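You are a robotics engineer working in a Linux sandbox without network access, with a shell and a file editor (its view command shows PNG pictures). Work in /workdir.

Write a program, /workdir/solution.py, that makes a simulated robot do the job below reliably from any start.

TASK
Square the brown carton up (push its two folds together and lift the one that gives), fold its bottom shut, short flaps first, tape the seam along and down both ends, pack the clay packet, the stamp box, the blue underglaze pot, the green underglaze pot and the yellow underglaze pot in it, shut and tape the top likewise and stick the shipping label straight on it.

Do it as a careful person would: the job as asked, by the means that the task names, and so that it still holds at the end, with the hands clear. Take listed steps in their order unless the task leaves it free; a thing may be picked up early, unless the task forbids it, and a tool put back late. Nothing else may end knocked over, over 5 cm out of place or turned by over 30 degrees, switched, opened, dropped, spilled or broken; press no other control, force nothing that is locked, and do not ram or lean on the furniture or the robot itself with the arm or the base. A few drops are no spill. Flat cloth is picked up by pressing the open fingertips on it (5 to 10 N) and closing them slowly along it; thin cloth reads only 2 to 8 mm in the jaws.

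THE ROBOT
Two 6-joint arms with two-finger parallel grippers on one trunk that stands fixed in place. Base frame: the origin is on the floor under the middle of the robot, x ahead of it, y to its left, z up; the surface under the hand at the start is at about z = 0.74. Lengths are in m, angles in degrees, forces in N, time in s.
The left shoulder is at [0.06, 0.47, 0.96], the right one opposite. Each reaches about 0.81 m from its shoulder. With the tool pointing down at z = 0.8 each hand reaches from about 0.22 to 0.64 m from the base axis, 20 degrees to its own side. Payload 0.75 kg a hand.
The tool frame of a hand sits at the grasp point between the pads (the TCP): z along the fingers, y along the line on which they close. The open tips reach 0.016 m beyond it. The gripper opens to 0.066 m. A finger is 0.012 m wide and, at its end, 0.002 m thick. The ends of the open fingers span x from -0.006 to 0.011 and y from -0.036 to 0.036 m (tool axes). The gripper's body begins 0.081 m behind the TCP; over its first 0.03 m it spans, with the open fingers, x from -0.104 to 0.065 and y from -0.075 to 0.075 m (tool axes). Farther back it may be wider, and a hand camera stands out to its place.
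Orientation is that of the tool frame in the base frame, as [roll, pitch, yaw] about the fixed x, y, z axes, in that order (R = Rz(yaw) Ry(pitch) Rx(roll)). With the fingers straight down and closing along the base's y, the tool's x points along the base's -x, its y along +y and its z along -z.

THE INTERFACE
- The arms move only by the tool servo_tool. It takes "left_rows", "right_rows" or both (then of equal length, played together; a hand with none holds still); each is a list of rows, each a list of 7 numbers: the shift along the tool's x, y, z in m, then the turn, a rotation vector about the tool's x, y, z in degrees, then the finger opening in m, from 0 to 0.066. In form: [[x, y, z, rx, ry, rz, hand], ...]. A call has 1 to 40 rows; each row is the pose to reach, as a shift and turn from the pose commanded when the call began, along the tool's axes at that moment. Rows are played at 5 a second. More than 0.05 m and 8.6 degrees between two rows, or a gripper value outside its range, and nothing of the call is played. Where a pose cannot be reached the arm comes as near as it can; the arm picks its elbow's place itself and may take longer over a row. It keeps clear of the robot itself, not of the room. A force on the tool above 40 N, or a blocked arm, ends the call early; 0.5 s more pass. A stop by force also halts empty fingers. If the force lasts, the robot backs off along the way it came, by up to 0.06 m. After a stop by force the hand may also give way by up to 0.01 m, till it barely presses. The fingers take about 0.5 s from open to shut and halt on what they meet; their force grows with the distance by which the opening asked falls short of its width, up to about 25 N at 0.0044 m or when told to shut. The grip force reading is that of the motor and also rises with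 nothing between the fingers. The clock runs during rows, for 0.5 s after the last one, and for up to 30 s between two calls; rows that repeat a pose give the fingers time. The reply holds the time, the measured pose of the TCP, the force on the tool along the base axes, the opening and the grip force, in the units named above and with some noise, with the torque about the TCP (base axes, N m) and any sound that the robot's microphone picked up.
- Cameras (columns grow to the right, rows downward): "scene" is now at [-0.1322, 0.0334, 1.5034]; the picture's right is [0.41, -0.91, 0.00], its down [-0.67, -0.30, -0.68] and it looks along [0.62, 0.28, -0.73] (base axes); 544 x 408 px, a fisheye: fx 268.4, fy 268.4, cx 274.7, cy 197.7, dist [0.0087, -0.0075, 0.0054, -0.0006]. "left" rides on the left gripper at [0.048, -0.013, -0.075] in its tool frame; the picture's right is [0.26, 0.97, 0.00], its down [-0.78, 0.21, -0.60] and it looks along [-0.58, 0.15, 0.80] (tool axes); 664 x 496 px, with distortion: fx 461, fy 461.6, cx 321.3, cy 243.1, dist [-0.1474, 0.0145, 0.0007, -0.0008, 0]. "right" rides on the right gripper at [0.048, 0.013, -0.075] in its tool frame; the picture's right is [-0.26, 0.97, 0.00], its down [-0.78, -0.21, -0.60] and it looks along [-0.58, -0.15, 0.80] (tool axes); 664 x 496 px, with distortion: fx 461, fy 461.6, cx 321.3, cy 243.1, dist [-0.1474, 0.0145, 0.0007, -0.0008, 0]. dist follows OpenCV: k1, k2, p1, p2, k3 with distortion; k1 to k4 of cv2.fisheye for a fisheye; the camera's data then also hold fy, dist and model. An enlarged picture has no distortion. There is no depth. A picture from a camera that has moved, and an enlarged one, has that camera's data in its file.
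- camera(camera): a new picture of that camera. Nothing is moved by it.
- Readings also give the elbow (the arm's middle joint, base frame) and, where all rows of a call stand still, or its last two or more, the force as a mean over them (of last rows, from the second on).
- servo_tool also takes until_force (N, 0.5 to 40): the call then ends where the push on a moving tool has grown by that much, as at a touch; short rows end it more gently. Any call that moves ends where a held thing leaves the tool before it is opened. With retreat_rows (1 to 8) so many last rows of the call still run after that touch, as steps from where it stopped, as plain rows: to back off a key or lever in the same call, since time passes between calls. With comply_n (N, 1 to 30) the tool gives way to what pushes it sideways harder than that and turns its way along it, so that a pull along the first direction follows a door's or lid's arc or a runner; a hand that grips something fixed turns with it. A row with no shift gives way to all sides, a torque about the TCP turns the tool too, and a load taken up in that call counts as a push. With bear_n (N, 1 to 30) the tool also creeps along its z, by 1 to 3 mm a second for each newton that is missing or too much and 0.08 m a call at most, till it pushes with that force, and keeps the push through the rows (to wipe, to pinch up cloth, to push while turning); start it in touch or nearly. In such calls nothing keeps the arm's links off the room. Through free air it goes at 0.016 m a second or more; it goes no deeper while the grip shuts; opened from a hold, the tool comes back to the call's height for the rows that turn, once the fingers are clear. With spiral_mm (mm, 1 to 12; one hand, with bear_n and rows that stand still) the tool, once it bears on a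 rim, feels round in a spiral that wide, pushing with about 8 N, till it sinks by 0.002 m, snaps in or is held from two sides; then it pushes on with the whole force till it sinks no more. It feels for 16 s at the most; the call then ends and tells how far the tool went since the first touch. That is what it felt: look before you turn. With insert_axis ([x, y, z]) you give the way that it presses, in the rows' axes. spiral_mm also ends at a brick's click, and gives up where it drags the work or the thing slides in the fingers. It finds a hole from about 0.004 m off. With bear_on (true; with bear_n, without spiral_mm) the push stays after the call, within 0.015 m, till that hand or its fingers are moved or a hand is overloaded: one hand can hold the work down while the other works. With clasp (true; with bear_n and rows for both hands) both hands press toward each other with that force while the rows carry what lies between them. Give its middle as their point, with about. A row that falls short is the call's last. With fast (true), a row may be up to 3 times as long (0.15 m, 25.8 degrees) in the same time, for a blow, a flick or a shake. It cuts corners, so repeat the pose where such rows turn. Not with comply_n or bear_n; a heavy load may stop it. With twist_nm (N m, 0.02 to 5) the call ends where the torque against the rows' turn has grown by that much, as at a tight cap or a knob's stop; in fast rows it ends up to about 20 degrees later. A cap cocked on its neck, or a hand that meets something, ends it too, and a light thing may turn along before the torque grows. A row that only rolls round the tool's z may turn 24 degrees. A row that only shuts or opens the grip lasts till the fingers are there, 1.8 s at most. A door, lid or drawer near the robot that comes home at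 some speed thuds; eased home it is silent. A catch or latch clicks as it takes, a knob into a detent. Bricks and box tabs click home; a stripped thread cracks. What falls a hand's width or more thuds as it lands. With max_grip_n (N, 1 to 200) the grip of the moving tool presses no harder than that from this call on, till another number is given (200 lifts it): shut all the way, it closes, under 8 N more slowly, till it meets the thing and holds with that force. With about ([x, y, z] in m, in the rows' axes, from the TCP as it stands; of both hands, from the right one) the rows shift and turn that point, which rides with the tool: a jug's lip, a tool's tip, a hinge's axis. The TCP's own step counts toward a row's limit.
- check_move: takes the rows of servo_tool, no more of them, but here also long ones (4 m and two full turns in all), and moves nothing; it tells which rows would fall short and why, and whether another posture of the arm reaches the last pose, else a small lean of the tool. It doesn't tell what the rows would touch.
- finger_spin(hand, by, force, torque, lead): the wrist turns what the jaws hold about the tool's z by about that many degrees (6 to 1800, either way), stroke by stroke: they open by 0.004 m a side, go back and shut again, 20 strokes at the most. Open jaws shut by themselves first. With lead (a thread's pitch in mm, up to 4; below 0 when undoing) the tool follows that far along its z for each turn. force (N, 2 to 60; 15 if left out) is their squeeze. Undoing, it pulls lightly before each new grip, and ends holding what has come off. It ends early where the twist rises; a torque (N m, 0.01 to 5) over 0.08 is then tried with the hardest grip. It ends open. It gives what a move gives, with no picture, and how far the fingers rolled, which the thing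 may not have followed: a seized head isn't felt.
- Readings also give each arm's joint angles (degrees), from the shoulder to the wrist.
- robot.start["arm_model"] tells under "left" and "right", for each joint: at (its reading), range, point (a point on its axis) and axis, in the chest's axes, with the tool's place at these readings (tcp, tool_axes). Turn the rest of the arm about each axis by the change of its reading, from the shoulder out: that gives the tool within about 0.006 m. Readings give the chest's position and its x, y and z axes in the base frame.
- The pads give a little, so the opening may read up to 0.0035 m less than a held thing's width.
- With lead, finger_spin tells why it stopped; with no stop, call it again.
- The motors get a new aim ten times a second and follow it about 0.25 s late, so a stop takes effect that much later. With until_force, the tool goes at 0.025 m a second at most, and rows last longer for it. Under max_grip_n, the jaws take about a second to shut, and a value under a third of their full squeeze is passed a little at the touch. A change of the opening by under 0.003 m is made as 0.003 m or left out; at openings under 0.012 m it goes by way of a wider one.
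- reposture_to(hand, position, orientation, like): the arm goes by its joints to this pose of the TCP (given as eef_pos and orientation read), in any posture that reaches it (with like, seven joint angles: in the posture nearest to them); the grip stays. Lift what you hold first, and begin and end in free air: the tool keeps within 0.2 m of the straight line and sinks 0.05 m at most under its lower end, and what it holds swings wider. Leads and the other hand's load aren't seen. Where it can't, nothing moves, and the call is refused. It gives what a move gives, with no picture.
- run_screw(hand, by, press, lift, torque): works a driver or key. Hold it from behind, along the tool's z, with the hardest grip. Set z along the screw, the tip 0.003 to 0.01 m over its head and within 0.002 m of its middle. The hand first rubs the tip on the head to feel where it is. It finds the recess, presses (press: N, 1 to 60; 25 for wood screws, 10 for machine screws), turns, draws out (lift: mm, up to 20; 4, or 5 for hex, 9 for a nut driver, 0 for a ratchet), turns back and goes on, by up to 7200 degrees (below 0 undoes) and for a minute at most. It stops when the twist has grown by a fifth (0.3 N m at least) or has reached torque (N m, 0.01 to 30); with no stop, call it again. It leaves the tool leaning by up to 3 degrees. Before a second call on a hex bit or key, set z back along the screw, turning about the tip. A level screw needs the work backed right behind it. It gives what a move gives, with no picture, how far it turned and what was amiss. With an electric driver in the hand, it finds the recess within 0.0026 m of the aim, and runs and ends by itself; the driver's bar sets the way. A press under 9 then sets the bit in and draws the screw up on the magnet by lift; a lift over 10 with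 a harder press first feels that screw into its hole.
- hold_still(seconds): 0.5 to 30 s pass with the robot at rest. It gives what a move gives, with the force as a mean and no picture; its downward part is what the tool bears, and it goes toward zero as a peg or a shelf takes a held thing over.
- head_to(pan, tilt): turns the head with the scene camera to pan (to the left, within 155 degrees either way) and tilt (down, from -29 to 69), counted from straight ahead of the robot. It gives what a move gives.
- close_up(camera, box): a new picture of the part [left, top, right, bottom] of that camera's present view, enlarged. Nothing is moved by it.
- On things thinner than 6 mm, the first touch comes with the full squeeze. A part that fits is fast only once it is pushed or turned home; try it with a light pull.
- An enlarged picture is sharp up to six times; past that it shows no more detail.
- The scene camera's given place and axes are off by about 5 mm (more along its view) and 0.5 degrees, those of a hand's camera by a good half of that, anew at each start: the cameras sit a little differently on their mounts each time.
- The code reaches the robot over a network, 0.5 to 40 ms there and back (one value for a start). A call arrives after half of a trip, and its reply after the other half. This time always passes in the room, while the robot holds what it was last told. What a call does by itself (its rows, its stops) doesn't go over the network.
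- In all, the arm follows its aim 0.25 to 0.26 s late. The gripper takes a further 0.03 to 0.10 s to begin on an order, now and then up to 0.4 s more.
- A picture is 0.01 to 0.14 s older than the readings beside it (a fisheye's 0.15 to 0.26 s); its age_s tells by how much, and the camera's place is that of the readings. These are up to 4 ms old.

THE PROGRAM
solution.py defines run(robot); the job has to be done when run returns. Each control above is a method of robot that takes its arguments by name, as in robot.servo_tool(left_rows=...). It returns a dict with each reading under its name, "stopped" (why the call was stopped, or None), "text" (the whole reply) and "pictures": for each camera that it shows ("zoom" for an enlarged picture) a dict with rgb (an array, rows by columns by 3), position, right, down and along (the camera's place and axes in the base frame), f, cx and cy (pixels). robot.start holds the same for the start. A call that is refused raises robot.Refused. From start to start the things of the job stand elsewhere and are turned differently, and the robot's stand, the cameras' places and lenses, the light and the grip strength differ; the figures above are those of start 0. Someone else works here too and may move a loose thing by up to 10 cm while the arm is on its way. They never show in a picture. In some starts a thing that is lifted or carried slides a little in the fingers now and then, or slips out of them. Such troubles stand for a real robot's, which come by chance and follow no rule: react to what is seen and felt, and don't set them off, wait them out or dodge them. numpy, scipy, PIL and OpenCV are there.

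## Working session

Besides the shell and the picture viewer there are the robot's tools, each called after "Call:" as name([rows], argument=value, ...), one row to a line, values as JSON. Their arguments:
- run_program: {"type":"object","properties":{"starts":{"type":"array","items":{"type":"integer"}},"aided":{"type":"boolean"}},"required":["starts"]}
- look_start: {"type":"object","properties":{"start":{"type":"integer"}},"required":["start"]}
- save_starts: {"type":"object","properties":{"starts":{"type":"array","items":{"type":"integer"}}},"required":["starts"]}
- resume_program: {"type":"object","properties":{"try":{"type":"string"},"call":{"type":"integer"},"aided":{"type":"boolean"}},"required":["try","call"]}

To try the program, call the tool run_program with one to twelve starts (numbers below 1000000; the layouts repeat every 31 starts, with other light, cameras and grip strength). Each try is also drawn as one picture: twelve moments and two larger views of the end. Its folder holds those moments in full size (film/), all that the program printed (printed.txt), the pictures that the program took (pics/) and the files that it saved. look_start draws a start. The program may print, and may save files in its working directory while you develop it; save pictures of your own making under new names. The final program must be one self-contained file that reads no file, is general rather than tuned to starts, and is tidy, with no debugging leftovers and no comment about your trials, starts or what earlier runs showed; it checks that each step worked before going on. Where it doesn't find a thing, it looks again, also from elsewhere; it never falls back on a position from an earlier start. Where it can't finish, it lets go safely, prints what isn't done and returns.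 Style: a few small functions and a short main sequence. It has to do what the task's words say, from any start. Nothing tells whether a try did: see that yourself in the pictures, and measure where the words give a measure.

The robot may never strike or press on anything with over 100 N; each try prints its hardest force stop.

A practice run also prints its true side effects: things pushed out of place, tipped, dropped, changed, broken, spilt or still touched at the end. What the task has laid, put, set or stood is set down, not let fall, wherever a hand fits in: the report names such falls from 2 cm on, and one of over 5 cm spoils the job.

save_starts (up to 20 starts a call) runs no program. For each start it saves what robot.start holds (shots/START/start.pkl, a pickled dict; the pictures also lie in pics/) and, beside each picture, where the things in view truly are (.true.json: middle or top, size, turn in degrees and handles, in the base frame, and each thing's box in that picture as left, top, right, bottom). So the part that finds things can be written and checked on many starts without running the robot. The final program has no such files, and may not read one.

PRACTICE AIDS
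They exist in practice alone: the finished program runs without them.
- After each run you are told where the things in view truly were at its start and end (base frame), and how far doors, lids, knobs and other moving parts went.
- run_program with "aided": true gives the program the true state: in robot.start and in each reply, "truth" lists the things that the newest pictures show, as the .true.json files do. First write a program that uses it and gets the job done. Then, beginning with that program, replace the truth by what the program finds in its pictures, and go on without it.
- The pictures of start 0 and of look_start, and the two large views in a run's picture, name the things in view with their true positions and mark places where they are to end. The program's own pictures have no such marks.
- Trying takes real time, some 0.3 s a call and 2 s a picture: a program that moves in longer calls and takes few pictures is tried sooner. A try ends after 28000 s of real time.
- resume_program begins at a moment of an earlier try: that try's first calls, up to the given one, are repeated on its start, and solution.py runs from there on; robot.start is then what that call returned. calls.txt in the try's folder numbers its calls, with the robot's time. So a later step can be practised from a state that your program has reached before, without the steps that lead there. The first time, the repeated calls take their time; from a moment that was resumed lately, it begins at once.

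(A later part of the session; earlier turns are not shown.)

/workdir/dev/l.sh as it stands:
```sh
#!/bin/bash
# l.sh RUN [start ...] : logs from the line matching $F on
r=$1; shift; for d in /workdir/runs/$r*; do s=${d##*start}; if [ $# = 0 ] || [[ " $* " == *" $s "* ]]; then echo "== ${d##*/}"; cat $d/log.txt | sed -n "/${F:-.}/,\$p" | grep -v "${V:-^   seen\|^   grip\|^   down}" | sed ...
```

```bash
cd /workdir; cat dev/p4_tape.py dev/dbg.py
```

```text
# ---------------------------------------------------------------- the tape gun

# The gun's axes: x from the middle of the handle to the nose, z up as it lies on its side.
ROLLER, NOSE, GUN_MIDDLE = vec(0.235, -0.033, 0), vec(0.247, 0, -0.029), vec(0.11, 0.01, 0)
PIVOT = 36
GUN_GRIP = Way(vec(0.035, 0, -0.002), frame(sloped(X, 90 - PIVOT), x=X))


def with_gun(point, place, axes, grip=0, push=None, held=GUN_GRIP):
    """The waypoint that brings that point of the gun to place."""
    return Way(place + axes @ (held.p - point), axes @ held.R, grip, push)


def on_its_nose(handle, yaw, tilt, grip=0, push=None):
    """The gun tipped up from where it lies. Up to PIVOT it turns between the fingers of the upright hand."""
    way = with_gun(NOSE, handle + rot(Z, yaw) @ NOSE, rot(Z, yaw) @ rot(Y, tilt), grip, push)
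    return way._replace(R=rot(Z, yaw) @ rot(Y, max(tilt, PIVOT)) @ GUN_GRIP.R)


def tipping_place(arm, gun):
    """Where, drawn back and turned as little as can be, the wrist can tip the gun up."""
    for change, back in sorted(product(range(-20, 21), np.arange(0, 0.17, 0.02)), key=lambda pair: abs(pair[0]) + 150 * pair[1]):
        place = Place(gun.p - heading(gun.yaw) * back, gun.yaw + change)
        ways = [on_its_nose(gun.p, place.yaw, 0), on_its_nose(*place[:2], 0), on_its_nose(*place[:2], PIVOT), raised(place)]
        joints = [arm.solve(*way[:2]) for way in ways]
        if all(q is not None and q[2] > 32 and q[4] > 0 and abs(q[5]) < 170 and abs(q[5] - joints[0][5]) < 90 for q in joints):
            return place
    raise Failure('the tape gun is out of reach')


def raised(place):
    way = on_its_nose(*place[:2], 50)
    return way._replace(p=way.p + Z * 0.08 - heading(place.yaw) * 0.03, push=ZERO)


def gun_aloft(box):
    return with_gun(GUN_GRIP.p, vec(0.4, -0.4, 1.14), rot(Z, azimuth(box.t) + 90) @ rot(Y, 55))


def take_gun(bot, gun, place, box):
    right = bot.right
    way = on_its_nose(gun.p, place.yaw, 0, 0.05)
    bot.swing({right: right.touch(way.p + Z * 0.12, way.R, 0.05)})
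    bot.fly({right: way._replace(p=way.p + Z * 0.04)})
    bot.fly({right: way}, 0.06)
    bot.move({right: [Way(grip=0)] * 7}, max_grip_n=12)
    log('   gun grip', right)
    bot.move({right: [on_its_nose(*place[:2], tilt, 0, Z * 2.5) for tilt in (1, 12, 24, PIVOT)]}, 0.06)
    bot.move({right: [Way()] * 4}, max_grip_n=200)
    right.hold(4.5, *(GUN_GRIP.R.T @ (point - GUN_GRIP.p) for point in (GUN_MIDDLE, ROLLER)))
    bot.fly({right: raised(place)}, 0.1)
    bot.swing({right: gun_aloft(box)})


def put_gun_back(bot, gun, place, box):
    right = bot.right
    bot.fly({right: gun_aloft(box)})
    bot.swing({right: raised(place)})
    bot.move({right: on_its_nose(*place[:2], PIVOT, 0, -Z * 2)}, 0.06)
    right.hold(0, ZERO, ZERO)
    bot.move({right: [on_its_nose(*place[:2], tilt, 0, -Z * 2) for tilt in (PIVOT, PIVOT, PIVOT, 24, 12, 0, 0)]
              + [on_its_nose(gun.p, place.yaw, 0, 0, ZERO)]}, 0.06, max_grip_n=12)
    bot.move({right: [Way(grip=0.05)] * 3}, max_grip_n=200)
    bot.fly({right: right.touch(right.goal.p + Z * 0.12, right.goal.R)})


class Roller:
    """Steers the gun's roller in the carton's axes: along the seam, across it and up."""

    def __init__(self, bot, box):
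        self.bot, self.arm, self.top = bot, bot.right, box.top
        self.axes = np.column_stack([box.t, box.s, Z])
        self.at, self.pitch, self.push, self.held = None, None, ZERO, GUN_GRIP

    def felt(self):
        return (self.arm.p + self.arm.R @ self.arm.lever - self.top) @ self.axes

    def way(self):
        """The handle is raised by pitch from the way that the gun rolls."""
        t, s, _ = self.axes.T
        x = -t * cos(self.pitch) - Z * sin(self.pitch)
        return with_gun(ROLLER, self.top + self.axes @ self.at, np.column_stack([x, np.cross(-s, x), -s]), 0, self.axes @ self.push, self.held)

    def go(self, step=ZERO, pitch=None, push=None, speed=0.045):
        self.at = self.at + step
        self.pitch = self.pitch if pitch is None else pitch
        self.push = self.push if push is None else push
        if not self.bot.move({self.arm: self.way()}, speed):
            raise Failure('the tape gun is stuck')
        rep(self.bot, Box(self.top, *self.axes.T[:2]), mm(self.at) + ' ' + str(self.pitch))

    def straighten(self):
        """Turn the hand by as much as the gun has turned in it."""
        off = true_roller(self.bot, Box(self.top, *self.axes.T[:2]))[1] - self.felt()[1]
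        self.held = self.held._replace(R=rot(Y, -np.degrees(off / 0.2)) @ self.held.R)
        self.arm.lever = self.held.R.T @ (ROLLER - self.held.p)
        log('straighten', round(off * 1000), round(self.felt()[1] * 1000))

    def bear(self, push):
        """Creep along push till the roller bears on the carton with that force."""
        way = unit(push)
        for _ in range(6):
            before = self.felt()
            self.go(way * ((before - self.at) @ way), push=push)
            if (self.felt() - before) @ way < 0.002:
                return
        raise Failure('the roller does not meet the carton')

    def anchor(self):
        """Press on till the tape is heard to take."""
        self.bot.heard.clear()
        for _ in range(12):
            self.go(X * 0.006, push=X * 3)
            if 'rip' in self.bot.heard:
                self.at[0] = self.felt()[0]
                return
        raise Failure('the tape does not take')

    def find_edge(self, step):
        """Roll on till the roller drops round the edge."""
        way = unit(self.push)
        for _ in range(12):
            self.go(step)
            if (self.felt() - self.at) @ way > 0.008:
                self.at = self.at + (self.felt() - self.at) * (1, 0, 1)
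                return
        raise Failure('the roller does not come round the edge')


def roll_tape(bot, box):
    """Up the far end, along the seam and down the near end, the left hand keeping the carton shut and in place."""
    left, right = bot.arms
    roller = Roller(bot, box)
    roller.at, roller.pitch = vec(-0.07, 0, 0.05), 100
    bot.fly({right: roller.way()}, 0.12)
    bot.zoom(box.top - box.t * 0.07, 0.13)
    roller.straighten()
    roller.go()
    roller.go(vec(-0.09, 0, 0), 104, speed=0.12)
    roller.go(vec(0, 0, -0.09), 108, speed=0.12)
    roller.anchor()
    roller.go(Z * 0.025, push=X * 5)
    roller.find_edge(Z * 0.007)
    roller.go(X * 0.015, 106, vec(1, 0, -3))
    roller.bear(-Z * 5)
    bot.zoom(box.top - box.t * 0.07, 0.13)
    roller.straighten()
    roller.go(X * 0.1, 82, vec(1, 0, -5))
    slant = frame(sloped(rot(Z, -39) @ -box.t, 50), x=-X)
    bot.fly({left: [Way(push=ZERO), Way(left.goal.p + Z * 0.03 + box.t * 0.02), Way(left.goal.p + Z * 0.05 + box.t * 0.06 + box.s * 0.12),
                    left.touch(box.top + box.s * 0.16 + Z * 0.05, slant, 0)]})
    roller.bear(-Z * 5)
    bot.zoom(box.top, 0.15)
    roller.straighten()
    roller.go(X * 0.045, 62, vec(1, 0, -4))
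    roller.go(X * 0.025, 44, -Z * 3)
    spot = box.top - box.t * 0.02 + box.s * 0.02
    bot.fly({left: left.touch(spot + Z * 0.04, slant)})
    bot.move({left: left.touch(spot + Z * 0.003, slant, 0, -Z * 12)}, 0.04)
    roller.go(X * 0.01, 30)
    roller.bear(-Z * 3)
    bot.zoom(box.top, 0.2)
    roller.find_edge(X * 0.007)
    roller.go(Z * 0.004, 28, -X * 2)
    roller.bear(-X * 5)
    roller.go(-Z * 0.02)
    roller.go(-Z * 0.02)
    roller.go(pitch=45)
    roller.go(pitch=60)
    roller.go(X * 0.04, push=ZERO, speed=0.1)
    roller.go(Z * 0.11, 75, speed=0.12)
    bot.fly({left: [Way(push=ZERO), Way(left.goal.p + Z * 0.03), Way(left.goal.p + Z * 0.1 + Y * 0.15)]})


def tape(bot, bench):
    gun = bench.see_gun()
    place = tipping_place(bot.right, gun)
    log('   gun', mm(gun.p), round(gun.yaw), mm(place.p - gun.p), round(place.yaw - gun.yaw))
    take_gun(bot, gun, place, bench.box)
    bench.see_box(90, 90, free=())
    box = bench.box._replace(top=bench.box.top + Z * BOARD)
    roll_tape(bot, box)
    put_gun_back(bot, gun, place, box)

# ---- DEV ONLY
import builtins, json, pickle
np.set_printoptions(precision=4, suppress=True, linewidth=200)
LOG = None
RESUME = None
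def log(*a):
    global LOG
    if LOG is None: LOG = open('log.txt', 'w')
    builtins.print(*a, file=LOG, flush=True)
def where():
    import traceback; return '>'.join(f.name for f in traceback.extract_stack() if 'solution' in f.filename and f.name not in('run','main','play','move','call','where','<lambda>','<genexpr>'))
def mm(v): return ','.join(str(int(round(x * 1000))) for x in v)
def ii(v): return ','.join(str(int(round(x))) for x in v)
Arm.__str__ = lambda s: f"{s.side[0].upper()} p{mm(s.p)} e{mm(s.p-s.goal.p)} r{ii(rotvec(s.R@s.goal.R.T))} f{ii(s.force)} w{s.width*1000:.0f} q{ii(s.q)} |"
_Robot = Robot
class Robot(_Robot):
    tag = bench = None
    def snap(s, cam='scene'): return s.call('camera', camera=cam)['pictures'][cam]
    def __init__(s, api):
        s.n = 0; s.last = api.start; s.quiet = False; s.mem = {}; s.heard = []
        if RESUME:
            s.api = api; st = pickle.loads(RESUME); s.n = st['n']; s.mem = st['mem']
            s.left, s.right = Arm.__new__(Arm), Arm.__new__(Arm); s.arms = (s.left, s.right)
            for a, k in zip(s.arms, ('left', 'right')): a.hold(0, ZERO, ZERO); a.__dict__.update(st[k]); a.goal = Way(*a.goal); a.goal_q = a.q
            s.scene = dict(st['scene'], rgb=np.zeros((408, 544, 3), np.uint8)); s.correction = st.get('correction', (ZERO, np.eye(3), np.ones(3, np.float32)))
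            if st.get('bench'):
                s.bench = Bench.__new__(Bench); s.bench.__dict__.update(dict(tube=None, box=None)); s.bench.__dict__.update({k: ({'tube': Tube, 'box': Box}.get(k, Place)(*v) if isinstance(v, tuple) else {n: Place(*p) for n, p in v.items()} if isinstance(v, dict) else v) for k, v in st['bench'].items()}, bot=s)
        else: super().__init__(api)
        s.sf = open('state.pkl', 'wb'); s.tf = open('truth.pkl', 'wb')
    def save(s):
        st = dict(n=s.n, mem=s.mem, scene={k: v for k, v in (s.scene or {}).items() if k != 'rgb'}, correction=s.correction, bench=s.bench and {k: (tuple(v) if isinstance(v, tuple) else {n: tuple(p) for n, p in v.items()} if isinstance(v, dict) else v) for k, v in s.bench.__dict__.items() if k != 'bot'}, **{a.side: dict(a.__dict__, goal=tuple(a.goal)) for a in s.arms})
        pickle.dump(st, s.sf); s.sf.flush()
    def call(s, name, **kw):
        s.save(); s.n += 1
        r = s.last = super().call(name, **kw)
        if name in ('camera', 'close_up'):
            for k, p in r['pictures'].items(): pickle.dump(dict(n=s.n, cam=k, tag=s.tag, truth=r.get('truth'), pic=dict(p, rgb=cv2.imencode('.png', p['rgb'])[1]), correction=s.correction, arms=[(a.p, a.R, a.width, a.q) for a in s.arms]), s.tf); s.tf.flush()
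        if name == 'servo_tool':
            extra = [l for l in r['text'].split('\n') if l and not l.startswith(('t:', 'left', 'right', 'chest', 'head', 'stops so far', 'truth'))]
            if extra: log('   !', s.n, where(), *[e[:300] for e in extra])
        return r
    def play(s, steps, options):
        for a in steps[0]:
            q = a.goal_q
            for i, st in enumerate(steps):
                q2 = a.solve(st[a].p, st[a].R, q)
                if q2 is None: log('   ! no IK', s.n + 1, a.side, i, mm(st[a].p), 'd', round(norm(st[a].p - st[a].R @ Z * HAND - a.shoulder), 3), where()); break
                if np.abs(q2 - q).max() > 40: log('   ! jump', s.n + 1, a.side, i, ii(q), ii(q2))
                q = q2
        ok = super().play(steps, options)
        if not s.quiet or ok: log(s.n, *steps[0])
        return ok
    def truth(s):
        t = s.last.get('truth') or []
        return {x['name']: x for x in t}
    def angles(s):
        T = s.truth()
        log('   T', ' '.join(sorted(''.join(w[0] for w in k.split()[2:4]) + '=' + str(round(t['now'])) for k, t in T.items() if 'now' in t)), *[(mm(t.get('centre', t.get('top'))), t.get('yaw'), t.get('tilt')) for k, t in T.items() if k in ('brown carton', 'brown carton inside')])
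    def st(s, box, k=''):
        T = s.truth(); B = lambda p: mm([(np.array(p) - box.top) @ a for a in (box.t, box.s, Z)])
        log(k, *[n[0] + ':' + B(T['brown carton ' + n + ' wall']['centre']) for n in ('left', 'right') if 'brown carton ' + n + ' wall' in T], *[a.side[0].upper() + B(a.tip()) + ' e' + mm(a.p - a.goal.p) for a in s.arms],
            ' '.join(sorted(''.join(w[0] for w in k.split()[2:4]) + '=' + str(round(t['now'])) for k, t in T.items() if 'now' in t and 'back wall' not in k and 'right wall' not in k)))
    def gun(s):
        t = s.truth().get('red tape gun'); log('   G', t and {k: v for k, v in t.items() if k in ('centre', 'yaw', 'tilt', 'handles', 'foot_top_z')})
    def parts(s, word='carton'):
        for k, t in s.truth().items():
            if word in k: log('   P', k, *[t[x] for x in ('centre', 'top', 'size', 'yaw', 'tilt', 'now', 'foot_top_z') if x in t])
def rep(b,box,k=''):
    R=b.right; g=b.truth().get('red tape gun'); T=b.truth()
    ang=' '.join(sorted(''.join(w[0] for w in n.split()[2:4])+'='+str(round(t['now'])) for n,t in T.items() if 'now' in t and 'back wall' not in n and 'right wall' not in n))
    B=lambda p:mm([(np.array(p)-box.top)@a for a in(box.t,box.s,Z)])
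    if not g: return log(k,'no gun',ang)
    h=np.array(g['handles'][0]); d=unit(np.array(g['centre'])-h); G0=R.R@GUN_GRIP.R.T; gz=unit(np.cross(d,G0[:,1])); gx=cos(11)*d-sin(11)*np.cross(gz,d); gy=np.cross(gz,gx)
    log(k,'true',B(h+gx*ROLLER[0]+gy*ROLLER[1]),'be',round(np.degrees(np.arctan2(-gx[2],-gx@box.t))),'read',B(R.p+R.R@R.lever),'w',R.width,*[n[0]+':'+B(T['brown carton '+n+' wall']['centre']) for n in('left',) if 'brown carton '+n+' wall' in T],*[x for x in ang.split() if not 86<int(x[3:])<96])
def loadpic(f):
    p = json.load(open(f[:-4] + '.json')); p['rgb'] = cv2.imread(f)[..., ::-1].copy()
    for k in ('position', 'right', 'down', 'along'): p[k] = np.array(p[k])
    return p
def run(api):
    b = Robot(api)
    try: main(b)
    except Failure as e:
        import traceback; log('FAILURE', e, [(f.name, f.lineno) for f in traceback.extract_tb(e.__traceback__)][1:])
    finally: b.save()
def true_goods(b):
    b.snap(); out={}
    for k,t in b.truth().items():
        n=k.replace(' underglaze','')
        if n in GOODS: out[n]=Place(np.array(t['centre']),t['yaw'] if 'pot' not in n else 90)
    return out
def true_box(b,z=None,near=110):
    b.snap(); T=b.truth(); C=lambda n:T.get('brown carton'+n) and np.array(T['brown carton'+n]['centre'])
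    f,k,l,r=C(''),C(' back wall'),C(' left wall'),C(' right wall')
    if f is not None and k is not None: c=(f+k)/2; az=azimuth(f-k)+90
    elif l is not None and r is not None: c=(l+r)/2; az=azimuth(l-r)
    else: log('   no walls',[n for n in T if 'carton' in n]); return Box(*b.mem['box'])
    box=box_at(level(c,z or c[2]+.052),near+wrap(az-near,180)); b.mem['box']=tuple(box); log('   box',mm(box.top),round(azimuth(box.t),1),'c',mm(c),*([round(azimuth(l-r)%180,1)] if l is not None and r is not None else [])); return box
def true_roller(b,box):
    b.snap(); R=b.right; g=b.truth().get('red tape gun')
    h=np.array(g['handles'][0]); d=unit(np.array(g['centre'])-h); G0=R.R@GUN_GRIP.R.T; gz=unit(np.cross(d,G0[:,1])); gx=cos(11)*d-sin(11)*np.cross(gz,d); gy=np.cross(gz,gx)
    return (h+gx*ROLLER[0]+gy*ROLLER[1]-box.top)@np.column_stack([box.t,box.s,Z])

def _tube(b):
    T=b.truth(); t=T.get('brown carton'); a=[(x['now'] if 'back' not in k else 180-x['now']) for k,x in T.items() if k.endswith('wall') and 'now' in x]
    return t and a and Tube(level(t['centre'],TABLE),t['yaw'],a[0])
def _box(T,guess):
    C=lambda n:T.get('brown carton'+n) and np.array(T['brown carton'+n]['centre']); y=(T.get('brown carton') or T.get('brown carton inside') or {}).get('yaw')
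    a=[(x['now'] if 'back' not in k else 180-x['now']) for k,x in T.items() if k.endswith('wall') and 'now' in x]
    if y is None or not a: return None
    up=1 if guess.top[2]>.9 else -1; u=heading(y); n=heading(y+90*up); v=heading(y+a[0]*up)
    cs=[c+d for c,d in((C(''),v*.075+n*.00175),(C(' back wall'),-v*.075-n*.00175),(C(' left wall'),u*.1117),(C(' right wall'),-u*.1117)) if c is not None]
    A=lambda v,near:v*np.sign(v@near)
    return Box(level(np.mean(cs,axis=0),guess.top[2]),A(u,guess.t),A(v,guess.s))
def see_tube(s,*a,f=Bench.see_tube):
    b=s.bot; b.tag=('tube',tuple(s.tube))
    try: x=f(s,*a)
    finally: b.tag=None
    t=_tube(b); log(b.n,'tube',mm(x.p),ii(x[1:]),*(['err',mm((x.p-t.p)[:2]),ii([x.yaw-t.yaw,x.angle-t.angle])] if t else [])); return x
def see_box(s,long,short,*a,f=Bench.see_box,**k):
    b=s.bot; b.tag=('box',tuple(s.box._replace(flaps=(long,short)*2)))
    try: x=f(s,long,short,*a,**k)
    finally: b.tag=None
    t=_box(b.truth(),x); log(b.n,'box',mm(x.top),round(azimuth(x.t)),'skew',round(skew(x)),*(['err',mm((x.top-t.top)[:2]),ii([azimuth(x.t)-azimuth(t.t),skew(x)-skew(t)])] if t else []),ii(x.flaps),flapstr(b)); return x
def flapstr(b): return ' '.join(sorted(''.join(w[0] for w in k.split()[2:4])+'='+str(round(t['now'])) for k,t in b.truth().items() if 'now' in t and 'wall' not in k and abs(t['now'])>2))
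Bench.see_tube=see_tube; Bench.see_box=see_box
```

```bash
cd /workdir; cat dev/p5_items.py; cat dev/b.sh dev/m.py
```

```text
# ---------------------------------------------------------------- the goods

CARRY_HEIGHT, PARKED = TABLE + 0.14, 0.345

# The way of each just over the carton's floor (along the seam, across it); it pushes the one before to the end wall.
# The flat goods lie at the ends, so that the short flaps have room to fold in.
PACKING = {'stamp box': [(-0.042, 0.004)], 'clay packet': [(0.028, 0.004), (-0.028, 0.004), (0.05, 0.004)],
           'yellow pot': [(-0.018, 0.004), (0.034, 0.004), (-0.016, 0.004), (-0.016, 0.047)],
           'blue pot': [(-0.004, -0.025), (-0.016, -0.047)], 'green pot': [(0.02, 0.001)]}


# Points on the outside of the open hand (tool axes): the fingers, the rail and the two cameras.
HAND_POINTS = np.array([(x, y * side, z) for side in (1, -1) for x, y, z in (
    (0, 0.036, 0.016), (0, 0.046, -0.012), (0, 0.056, -0.04), (0.02, 0.075, -0.07), (-0.02, 0.075, -0.07), (0.065, 0.025, -0.063), (-0.104, 0.025, -0.096))])

# How a hand takes one of the goods: its closing line turned from the good's width, its lean about that line, and its roll.
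Grasp = namedtuple('Grasp', 'arm twist lean roll')


def grasp_way(grasp, name, place, grip=None):
    toward = azimuth(place.p - grasp.arm.shoulder)
    closing = heading(toward + 90 + wrap(place.yaw + grasp.twist - toward - 90, 180))
    R = rot(closing, grasp.lean) @ rot(np.cross(Z, closing), grasp.roll) @ frame(-Z, closing)
    return Way(level(place.p, TABLE + GOODS[name].grasp), R, grip)


def within_reach(arm, way):
    return arm.reaches(way) and arm.reaches(way._replace(p=level(way.p, CARRY_HEIGHT)))


def choose_grasp(bench, name, arms):
    """The most upright grasp that is within reach and keeps clear of the neighbours."""
    place, blocks, pot = bench.goods[name], bench.blocks(name), name.endswith('pot')

    def awkwardness(g):
        return abs(g.lean) + 3 * abs(g.roll) + (0 if pot else 1.5 * abs(g.twist)) + 35 * arms.index(g.arm)

    options = product(arms, range(-90, 90, 15) if pot else range(-16, 17, 8), range(-40, 41, 5), [0] if pot else range(-16, 17, 4))
    best, lowest = None, np.inf
    for grasp in sorted(map(Grasp._make, options), key=awkwardness):
        if awkwardness(grasp) > lowest:
            break
        way = grasp_way(grasp, name, place)
        if within_reach(grasp.arm, way):
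            cost = awkwardness(grasp) + 3000 * max(0, 0.012 - clearance(way.p + HAND_POINTS @ way.R.T, blocks)) + 2 * abs(way.R[0, 1])
            if cost < lowest:
                best, lowest = grasp, cost
    if best is None:
        raise Failure(f'the {name} is out of reach')
    return best


def travel(bot, arm, way, height):
    """Up to that height, and on it to over way."""
    if arm.goal.p[2] < height - 0.005:
        bot.fly({arm: arm.touch(level(arm.goal.p, height) + arm.goal.R @ Z * TIP, arm.goal.R)})
    bot.swing({arm: way._replace(p=level(way.p, height))})


def holds(arm, name):
    return -0.008 < arm.width - GOODS[name].width < 0.005


def try_pick(bot, bench, name, grasp, height):
    """Look at the good from close by, take it and lift it."""
    arm, kind, place = grasp.arm, GOODS[name], bench.goods[name]
    way = grasp_way(grasp, name, place, OPEN)
    travel(bot, arm, way, height)
    bot.fly({arm: Way(way.p - way.R @ vec(-0.012, 0, 0.04) + Z * abs(way.R[2, 0]) * 0.03)})
    seen = fit_good(bot.picture(arm), name, [place], 0.02, 10)
    log('   seen', name, grasp[1:], seen and (mm(seen.p - place.p), round(seen.yaw - place.yaw), round(seen.score, 2)))
    if not seen:
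        return False
    way = Way(level(seen.p, way.p[2]), rot(Z, seen.yaw - place.yaw) @ way.R)
    bot.fly({arm: way._replace(p=way.p - way.R @ Z * 0.04)}, 0.1)
    if not bot.move({arm: way}, 0.06) or norm(arm.p - way.p) > 0.009:
        log('   off', arm)
        return False
    bot.move({arm: [Way(grip=0)] * 6}, max_grip_n=18)
    log('   grip', name, arm.width)
    if not holds(arm, name):
        return False
    arm.hold(kind.weight, ZERO, ZERO)
    drawn = way.p - way.R @ Z * 0.04
    return bot.move({arm: [Way(drawn), Way(level(drawn, height))]}, 0.12) and holds(arm, name)


def let_go(bot, arm, opening, height):
    arm.hold(0, ZERO, ZERO)
    bot.move({arm: [Way(grip=opening)] * 3}, max_grip_n=200)
    bot.fly({arm: arm.touch(level(arm.goal.p, height) + arm.goal.R @ Z * TIP, arm.goal.R, None, ZERO)}, 0.12)


def pick(bot, bench, name, arms, height):
    for _ in range(4):
        grasp = choose_grasp(bench, name, arms)
        if try_pick(bot, bench, name, grasp, height):
            return grasp
        let_go(bot, grasp.arm, OPEN, height)
        bot.rest(grasp.arm)
        bench.see_good(name)
    raise Failure(f'the {name} cannot be picked up')


def set_down(bot, arm, name, point, height):
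    for _ in range(3):
        if bot.move({arm: Way(point - Z * 0.002)}, 0.04, until_force=14) or arm.p[2] < point[2] + 0.013:
            break
    log('   down', arm)
    let_go(bot, arm, GOODS[name].width + 0.008, height)


def parking_spots(bench):
    """Along the near edge, to the left of where the carton will be handled."""
    for y in (0.54, 0.45, 0.36):
        near = max(0.275, bench.near + (0.035 if y < bench.left + 0.04 else -0.08))
        far = bench.near + (0.25 if y < bench.left + 0.12 else 0.19 if y < bench.left + 0.2 else 0.13)
        yield from (vec(x, y, TABLE) for x in np.arange(near, far, 0.01))


def handover_spots(bench):
    """Beside the flat carton, the nearest to the left arm first."""
    spots = [vec(x, y, TABLE) for x in np.arange(bench.near + 0.05, 0.56, 0.02) for y in np.arange(-0.14, 0.16, 0.02)]
    flat = Block(bench.flat.p, bench.flat.yaw, 0.38, 0.26, 0.01)
    return sorted((p for p in spots if clearance(p, [flat]) > 0.05), key=lambda p: norm(p - bench.bot.left.shoulder))


def choose_spot(bench, name, grasp, held):
    """A free spot, and the waypoint that stands the good on it."""
    arm, kind, blocks = grasp.arm, GOODS[name], bench.blocks(name)
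    room = np.array([(x * 0.053, y * (kind.length / 2 + 0.015), 0.01) for x, y in product(np.linspace(-1, 1, 7), repeat=2)])
    upright = rot(held[:, 1] * (1, 1, 0), grasp.lean) @ frame(-Z, held[:, 1])
    parking = product((90, -90, 0, 180), parking_spots(bench)) if arm.sign > 0 else []
    nearer = ((azimuth(held[:, 1]) + turn, spot) for spot in handover_spots(bench) for turn in (0, 20, -20, 40, -40))
    for yaw, spot in chain(parking, nearer):
        way = Way(level(spot, TABLE + kind.grasp), rot(Z, yaw - azimuth(held[:, 1])) @ upright)
        if within_reach(arm, way) and clearance(spot + room @ rot(Z, -yaw), blocks) > 0:
            return Place(spot, yaw), way
    raise Failure(f'there is no room for the {name}')


def shift(bot, bench, name):
    """Carry one of the goods to a parking spot, or with the right hand to where the left one reaches it."""
    grasp = pick(bot, bench, name, bot.arms, CARRY_HEIGHT)
    arm = grasp.arm
    place, way = choose_spot(bench, name, grasp, arm.goal.R)
    travel(bot, arm, way, CARRY_HEIGHT)
    bot.fly({arm: Way(way.p + Z * 0.02)}, 0.1)
    set_down(bot, arm, name, way.p, CARRY_HEIGHT)
    bench.goods[name] = place
    if place.p[1] < PARKED:
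        bot.rest(arm)
        bench.see_good(name)


def clear_the_table(bot, bench):
    """Stand the goods aside, the nearest to the left arm first."""
    for _ in range(12):
        waiting = [name for name, place in bench.goods.items() if place.p[1] < PARKED]
        if not waiting:
            return
        shift(bot, bench, min(waiting, key=lambda name: norm(bench.goods[name].p - bot.left.shoulder)))
    raise Failure('the goods cannot be stood aside')


def pack(bot, bench, name, box):
    left, height = bot.left, box.top[2] + 0.12
    bench.see_good(name)
    pick(bot, bench, name, [left], height)
    path = [level(box.top + box.t * t + box.s * s, TABLE + 0.01 + GOODS[name].grasp) for t, s in PACKING[name]]
    travel(bot, left, Way(path[0], frame(-Z, x=-box.s if PACKING[name][0][1] > 0 else box.s)), height)
    bot.fly({left: Way(path[0] + Z * 0.07)}, 0.12)
    bot.move({left: [Way(point + Z * 0.02) for point in path]}, 0.05)
    log('   in', left)
    set_down(bot, left, name, path[-1], height)
    del bench.goods[name]


def pack_all(bot, bench):
    pinch_short_flaps(bot, [bot.right], bench.see_box(-58, -50), 50)
    for name in PACKING:
        pack(bot, bench, name, bench.see_box(-58, -50, free=()))
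    let_go_of_short_flaps(bot, [bot.right], bench.box, 50)
#!/bin/bash
# b.sh NAME [RUN CALL]
cd /workdir; cat dev/p?_*.py dev/dbg.py > dev/all.py; cat dev/all.py dev/$1.py > solution.py
if [ -n "$2" ]; then python3 - "$2" "$3" <<'PY'
import sys,glob,pickle
sys.path.insert(0,'/workdir/dev')
d=sorted(glob.glob(f'/workdir/runs/{sys.argv[1]}*'))[0]
f=open(d+'/state.pkl','rb'); st=[]
while True:
    try: st.append(pickle.load(f))
    except EOFError: break
st=[x for x in st if x['n']==int(sys.argv[2])][-1]
open('/workdir/solution.py','a').write(f'\nRESUME = {pickle.dumps(st)!r}\n'); print(d)
PY
fi
python3 -m py_compile solution.py
#!/usr/bin/env python3
# montage: m.py RUN [cols] [size] [filter...]  -> tmp/m.png
import sys,glob,cv2,numpy as np,os
run=sys.argv[1]
cv2.imwrite('/workdir/tmp/m.png',np.zeros((8,8,3),np.uint8))
d=sorted(glob.glob(f'/workdir/runs/{run}*'),key=os.path.getmtime)[-1] if run!='-' else sorted(glob.glob('/workdir/runs/*'),key=os.path.getmtime)[-1]
cols=int(sys.argv[2]) if len(sys.argv)>2 else 3
S=int(sys.argv[3]) if len(sys.argv)>3 else 500
fs=[f for f in sorted(glob.glob(d+'/pics/*.png')) if not os.path.basename(f).startswith('000')]
fl=sys.argv[4:]
def ok(f):
    b=os.path.basename(f); n=int(b.split('_')[0])
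    if not fl: return 'scene' not in b
    nums=[x for x in fl if x[0].isdigit()]; cams=[x for x in fl if not x[0].isdigit()]
    a=not nums or any((int(x.split('-')[0])<=n<=int(x.split('-')[-1])) for x in nums)
    return a and (any(c in b for c in cams) if cams else True)
ims=[]
for f in fs:
    if not ok(f): continue
    i=cv2.imread(f); k=S/max(i.shape[:2]); i=cv2.resize(i,None,fx=k,fy=k,interpolation=cv2.INTER_AREA if k<1 else cv2.INTER_CUBIC)
    cv2.putText(i,os.path.basename(f)[:-4],(4,16),0,0.55,(0,255,255),2); ims.append(i)
H=max(i.shape[0] for i in ims)
ims=[np.pad(i,((0,H-i.shape[0]),(0,S-i.shape[1]),(0,0))) for i in ims]
while len(ims)%cols: ims.append(ims[0]*0)
cv2.imwrite('/workdir/tmp/m.png',np.vstack([np.hstack(ims[r:r+cols]) for r in range(0,len(ims),cols)]))
print(d,len(ims))
```

```bash
cd /workdir; F='## spread' N=30 dev/l.sh 078 7 5; ls runs/078_start7/pics | tail -12
```

```text
== 078_start5
## spread 116
   score 0.152 4,1,1,0
118 box 385,-42,927 91 skew -2 err 1,-2 0,-2 4,1,1,0 
   T bb=-15 bt=3 bw=97 fb=-48 lw=83 rw=83 ('326,-50,871', -86.0, 90) ('402,-44,921', -86.0, None)
   L p506,-51,982 e-15,-14,14 r-1,0,-1 f-8,3,11 w47 | R p266,-53,976 e21,-8,6 r1,-1,-3 f9,2,4 w47 |
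## bring 124
   score 0.117 -7,1,-20,0
126 box 398,-44,927 89 skew 0 err -2,1 0,0 -7,1,-20,0 fb=-23
   score 0.117 -3,1,-22,1
133 box 397,-81,927 135 skew 2 err 0,1 2,-1 -3,1,-22,1 fb=-23
## shut 133
   T bb=-3 bw=88 lb=159 lw=92 rb=158 rw=92 ('340,-134,871', -47.0, 90) ('396,-82,921', -47.0, None)
   score 0.101 -6,97,-20,95
141 box 394,-83,927 134 skew 1 err -1,2 0,-1 -6,97,-20,95 fb=-23 rb=96
   T bb=25 bt=-5 bw=93 fb=90 lb=96 lw=87 rb=96 rw=87 ('348,-154,870', -33.0, 90) ('389,-90,920', -33.0, None)
   score 0.024 99,95,90,92
   score 0.017 100,98,90,93
   score 0.006 97,96,90,92
   score -0.001 102,101,85,93
   score 0.02 97,93,91,92
   score 0.016 99,95,91,94
FAILURE the carton is not to be seen [('main', 1613), ('shut', 1110), ('see_box', 1602), ('see_box', 733), ('find', 316)]
== 078_start7
## spread 107
   score 0.184 5,0,1,-1
109 box 384,4,927 92 skew -2 err 1,0 0,0 5,0,1,-1 
   T bb=-14 bt=5 bw=94 fb=-38 lw=86 rw=86 ('320,-4,871', -89.0, 90) ('397,-3,921', -89.0, None)
   L p502,-7,976 e-20,-17,7 r-1,1,-2 f-9,2,10 w47 | R p268,-7,980 e25,-6,9 r1,-2,-3 f10,3,3 w47 |
## bring 115
   score 0.154 -5,-1,-14,0
117 box 394,2,927 87 skew 2 err 0,1 0,0 -5,-1,-14,0 
   score 0.136 -3,0,-15,0
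124 box 392,-89,927 135 skew 0 err 0,0 -1,-1 -3,0,-15,0 fb=-17
## shut 124
   T bb=-2 bw=91 lb=155 lw=89 rb=160 rw=89 ('339,-143,871', -44.0, 90) ('392,-88,921', -44.0, None)
   score 0.113 -4,99,-14,94
132 box 392,-92,927 137 skew -1 err 0,1 0,-1 -4,99,-14,94 fb=-17 rb=96
   T bb=23 bt=-4 bw=92 fb=90 lb=93 lw=88 rb=96 rw=88 ('349,-177,871', -28.0, 90) ('385,-110,921', -28.0, None)
   score 0.03 90,93,89,91
   score 0.031 98,98,90,90
   score 0.028 96,96,90,92
   score 0.023 98,100,90,91
   score 0.015 91,93,90,91
   score 0.013 99,97,90,91
FAILURE the carton is not to be seen [('main', 1613), ('shut', 1110), ('see_box', 1602), ('see_box', 733), ('find', 316)]
168_zoom.json
168_zoom.png
169_zoom.json
169_zoom.png
172_scene.json
172_scene.png
173_zoom.json
173_zoom.png
175_scene.json
175_scene.png
176_zoom.json
176_zoom.png
```

```bash
cd /workdir; ls runs/078_start7/pics | tr '\n' ' '; python3 dev/m.py 078_start7 2 700 110-140 zoom
```

```text
000_left.json 000_left.png 000_right.json 000_right.png 000_scene.json 000_scene.png 003_scene.json 003_scene.png 004_zoom.json 004_zoom.png 005_zoom.json 005_zoom.png 006_zoom.json 006_zoom.png 007_zoom.json 007_zoom.png 011_left.json 011_left.png 026_left.json 026_left.png 041_left.json 041_left.png 056_left.json 056_left.png 071_left.json 071_left.png 086_zoom.json 086_zoom.png 095_zoom.json 095_zoom.png 109_zoom.json 109_zoom.png 124_zoom.json 124_zoom.png 135_zoom.json 135_zoom.png 141_zoom.json 141_zoom.png 144_zoom.json 144_zoom.png 153_zoom.json 153_zoom.png 159_zoom.json 159_zoom.png 162_zoom.json 162_zoom.png 168_zoom.json 168_zoom.png 169_zoom.json 169_zoom.png 172_scene.json 172_scene.png 173_zoom.json 173_zoom.png 175_scene.json 175_scene.png 176_zoom.json 176_zoom.png /workdir/runs/078_start7 2
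```

View /workdir/tmp/m.png

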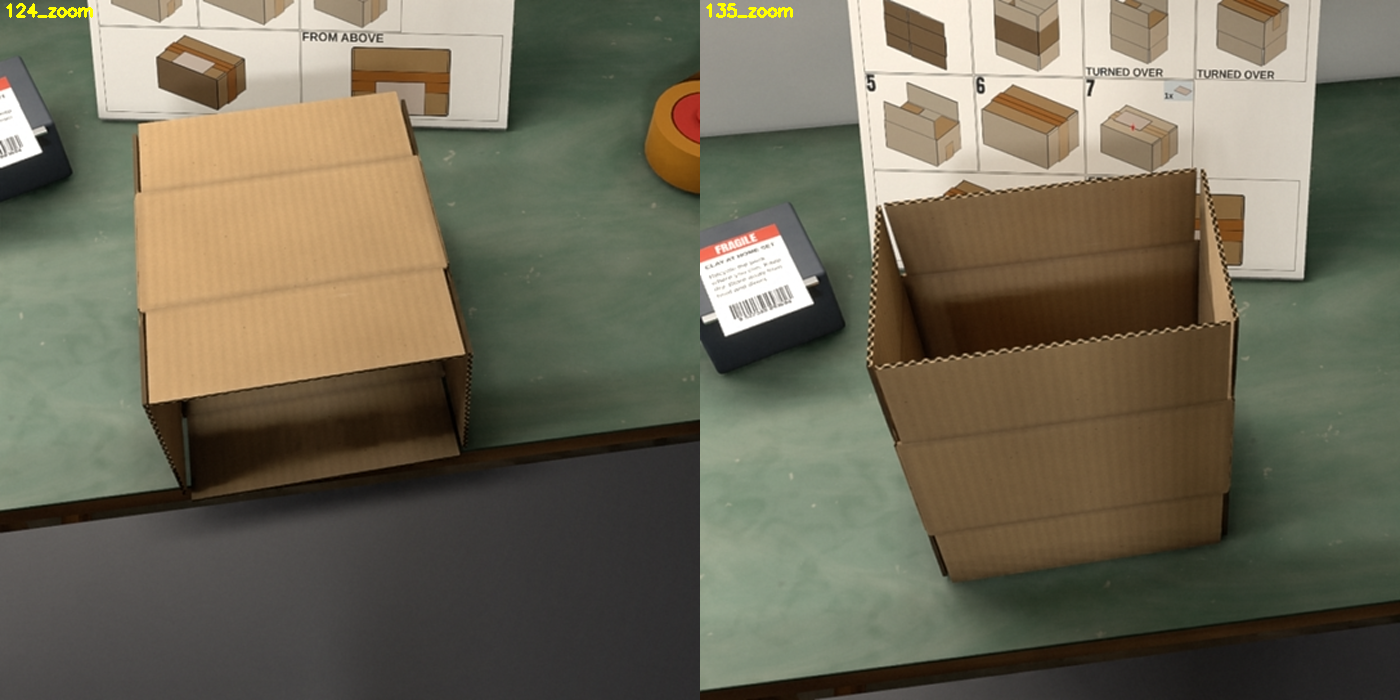

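```bash
cd /workdir; python3 dev/m.py 078_start7 2 700 141 162 168 169 zoom
```

```text
/workdir/runs/078_start7 4
```

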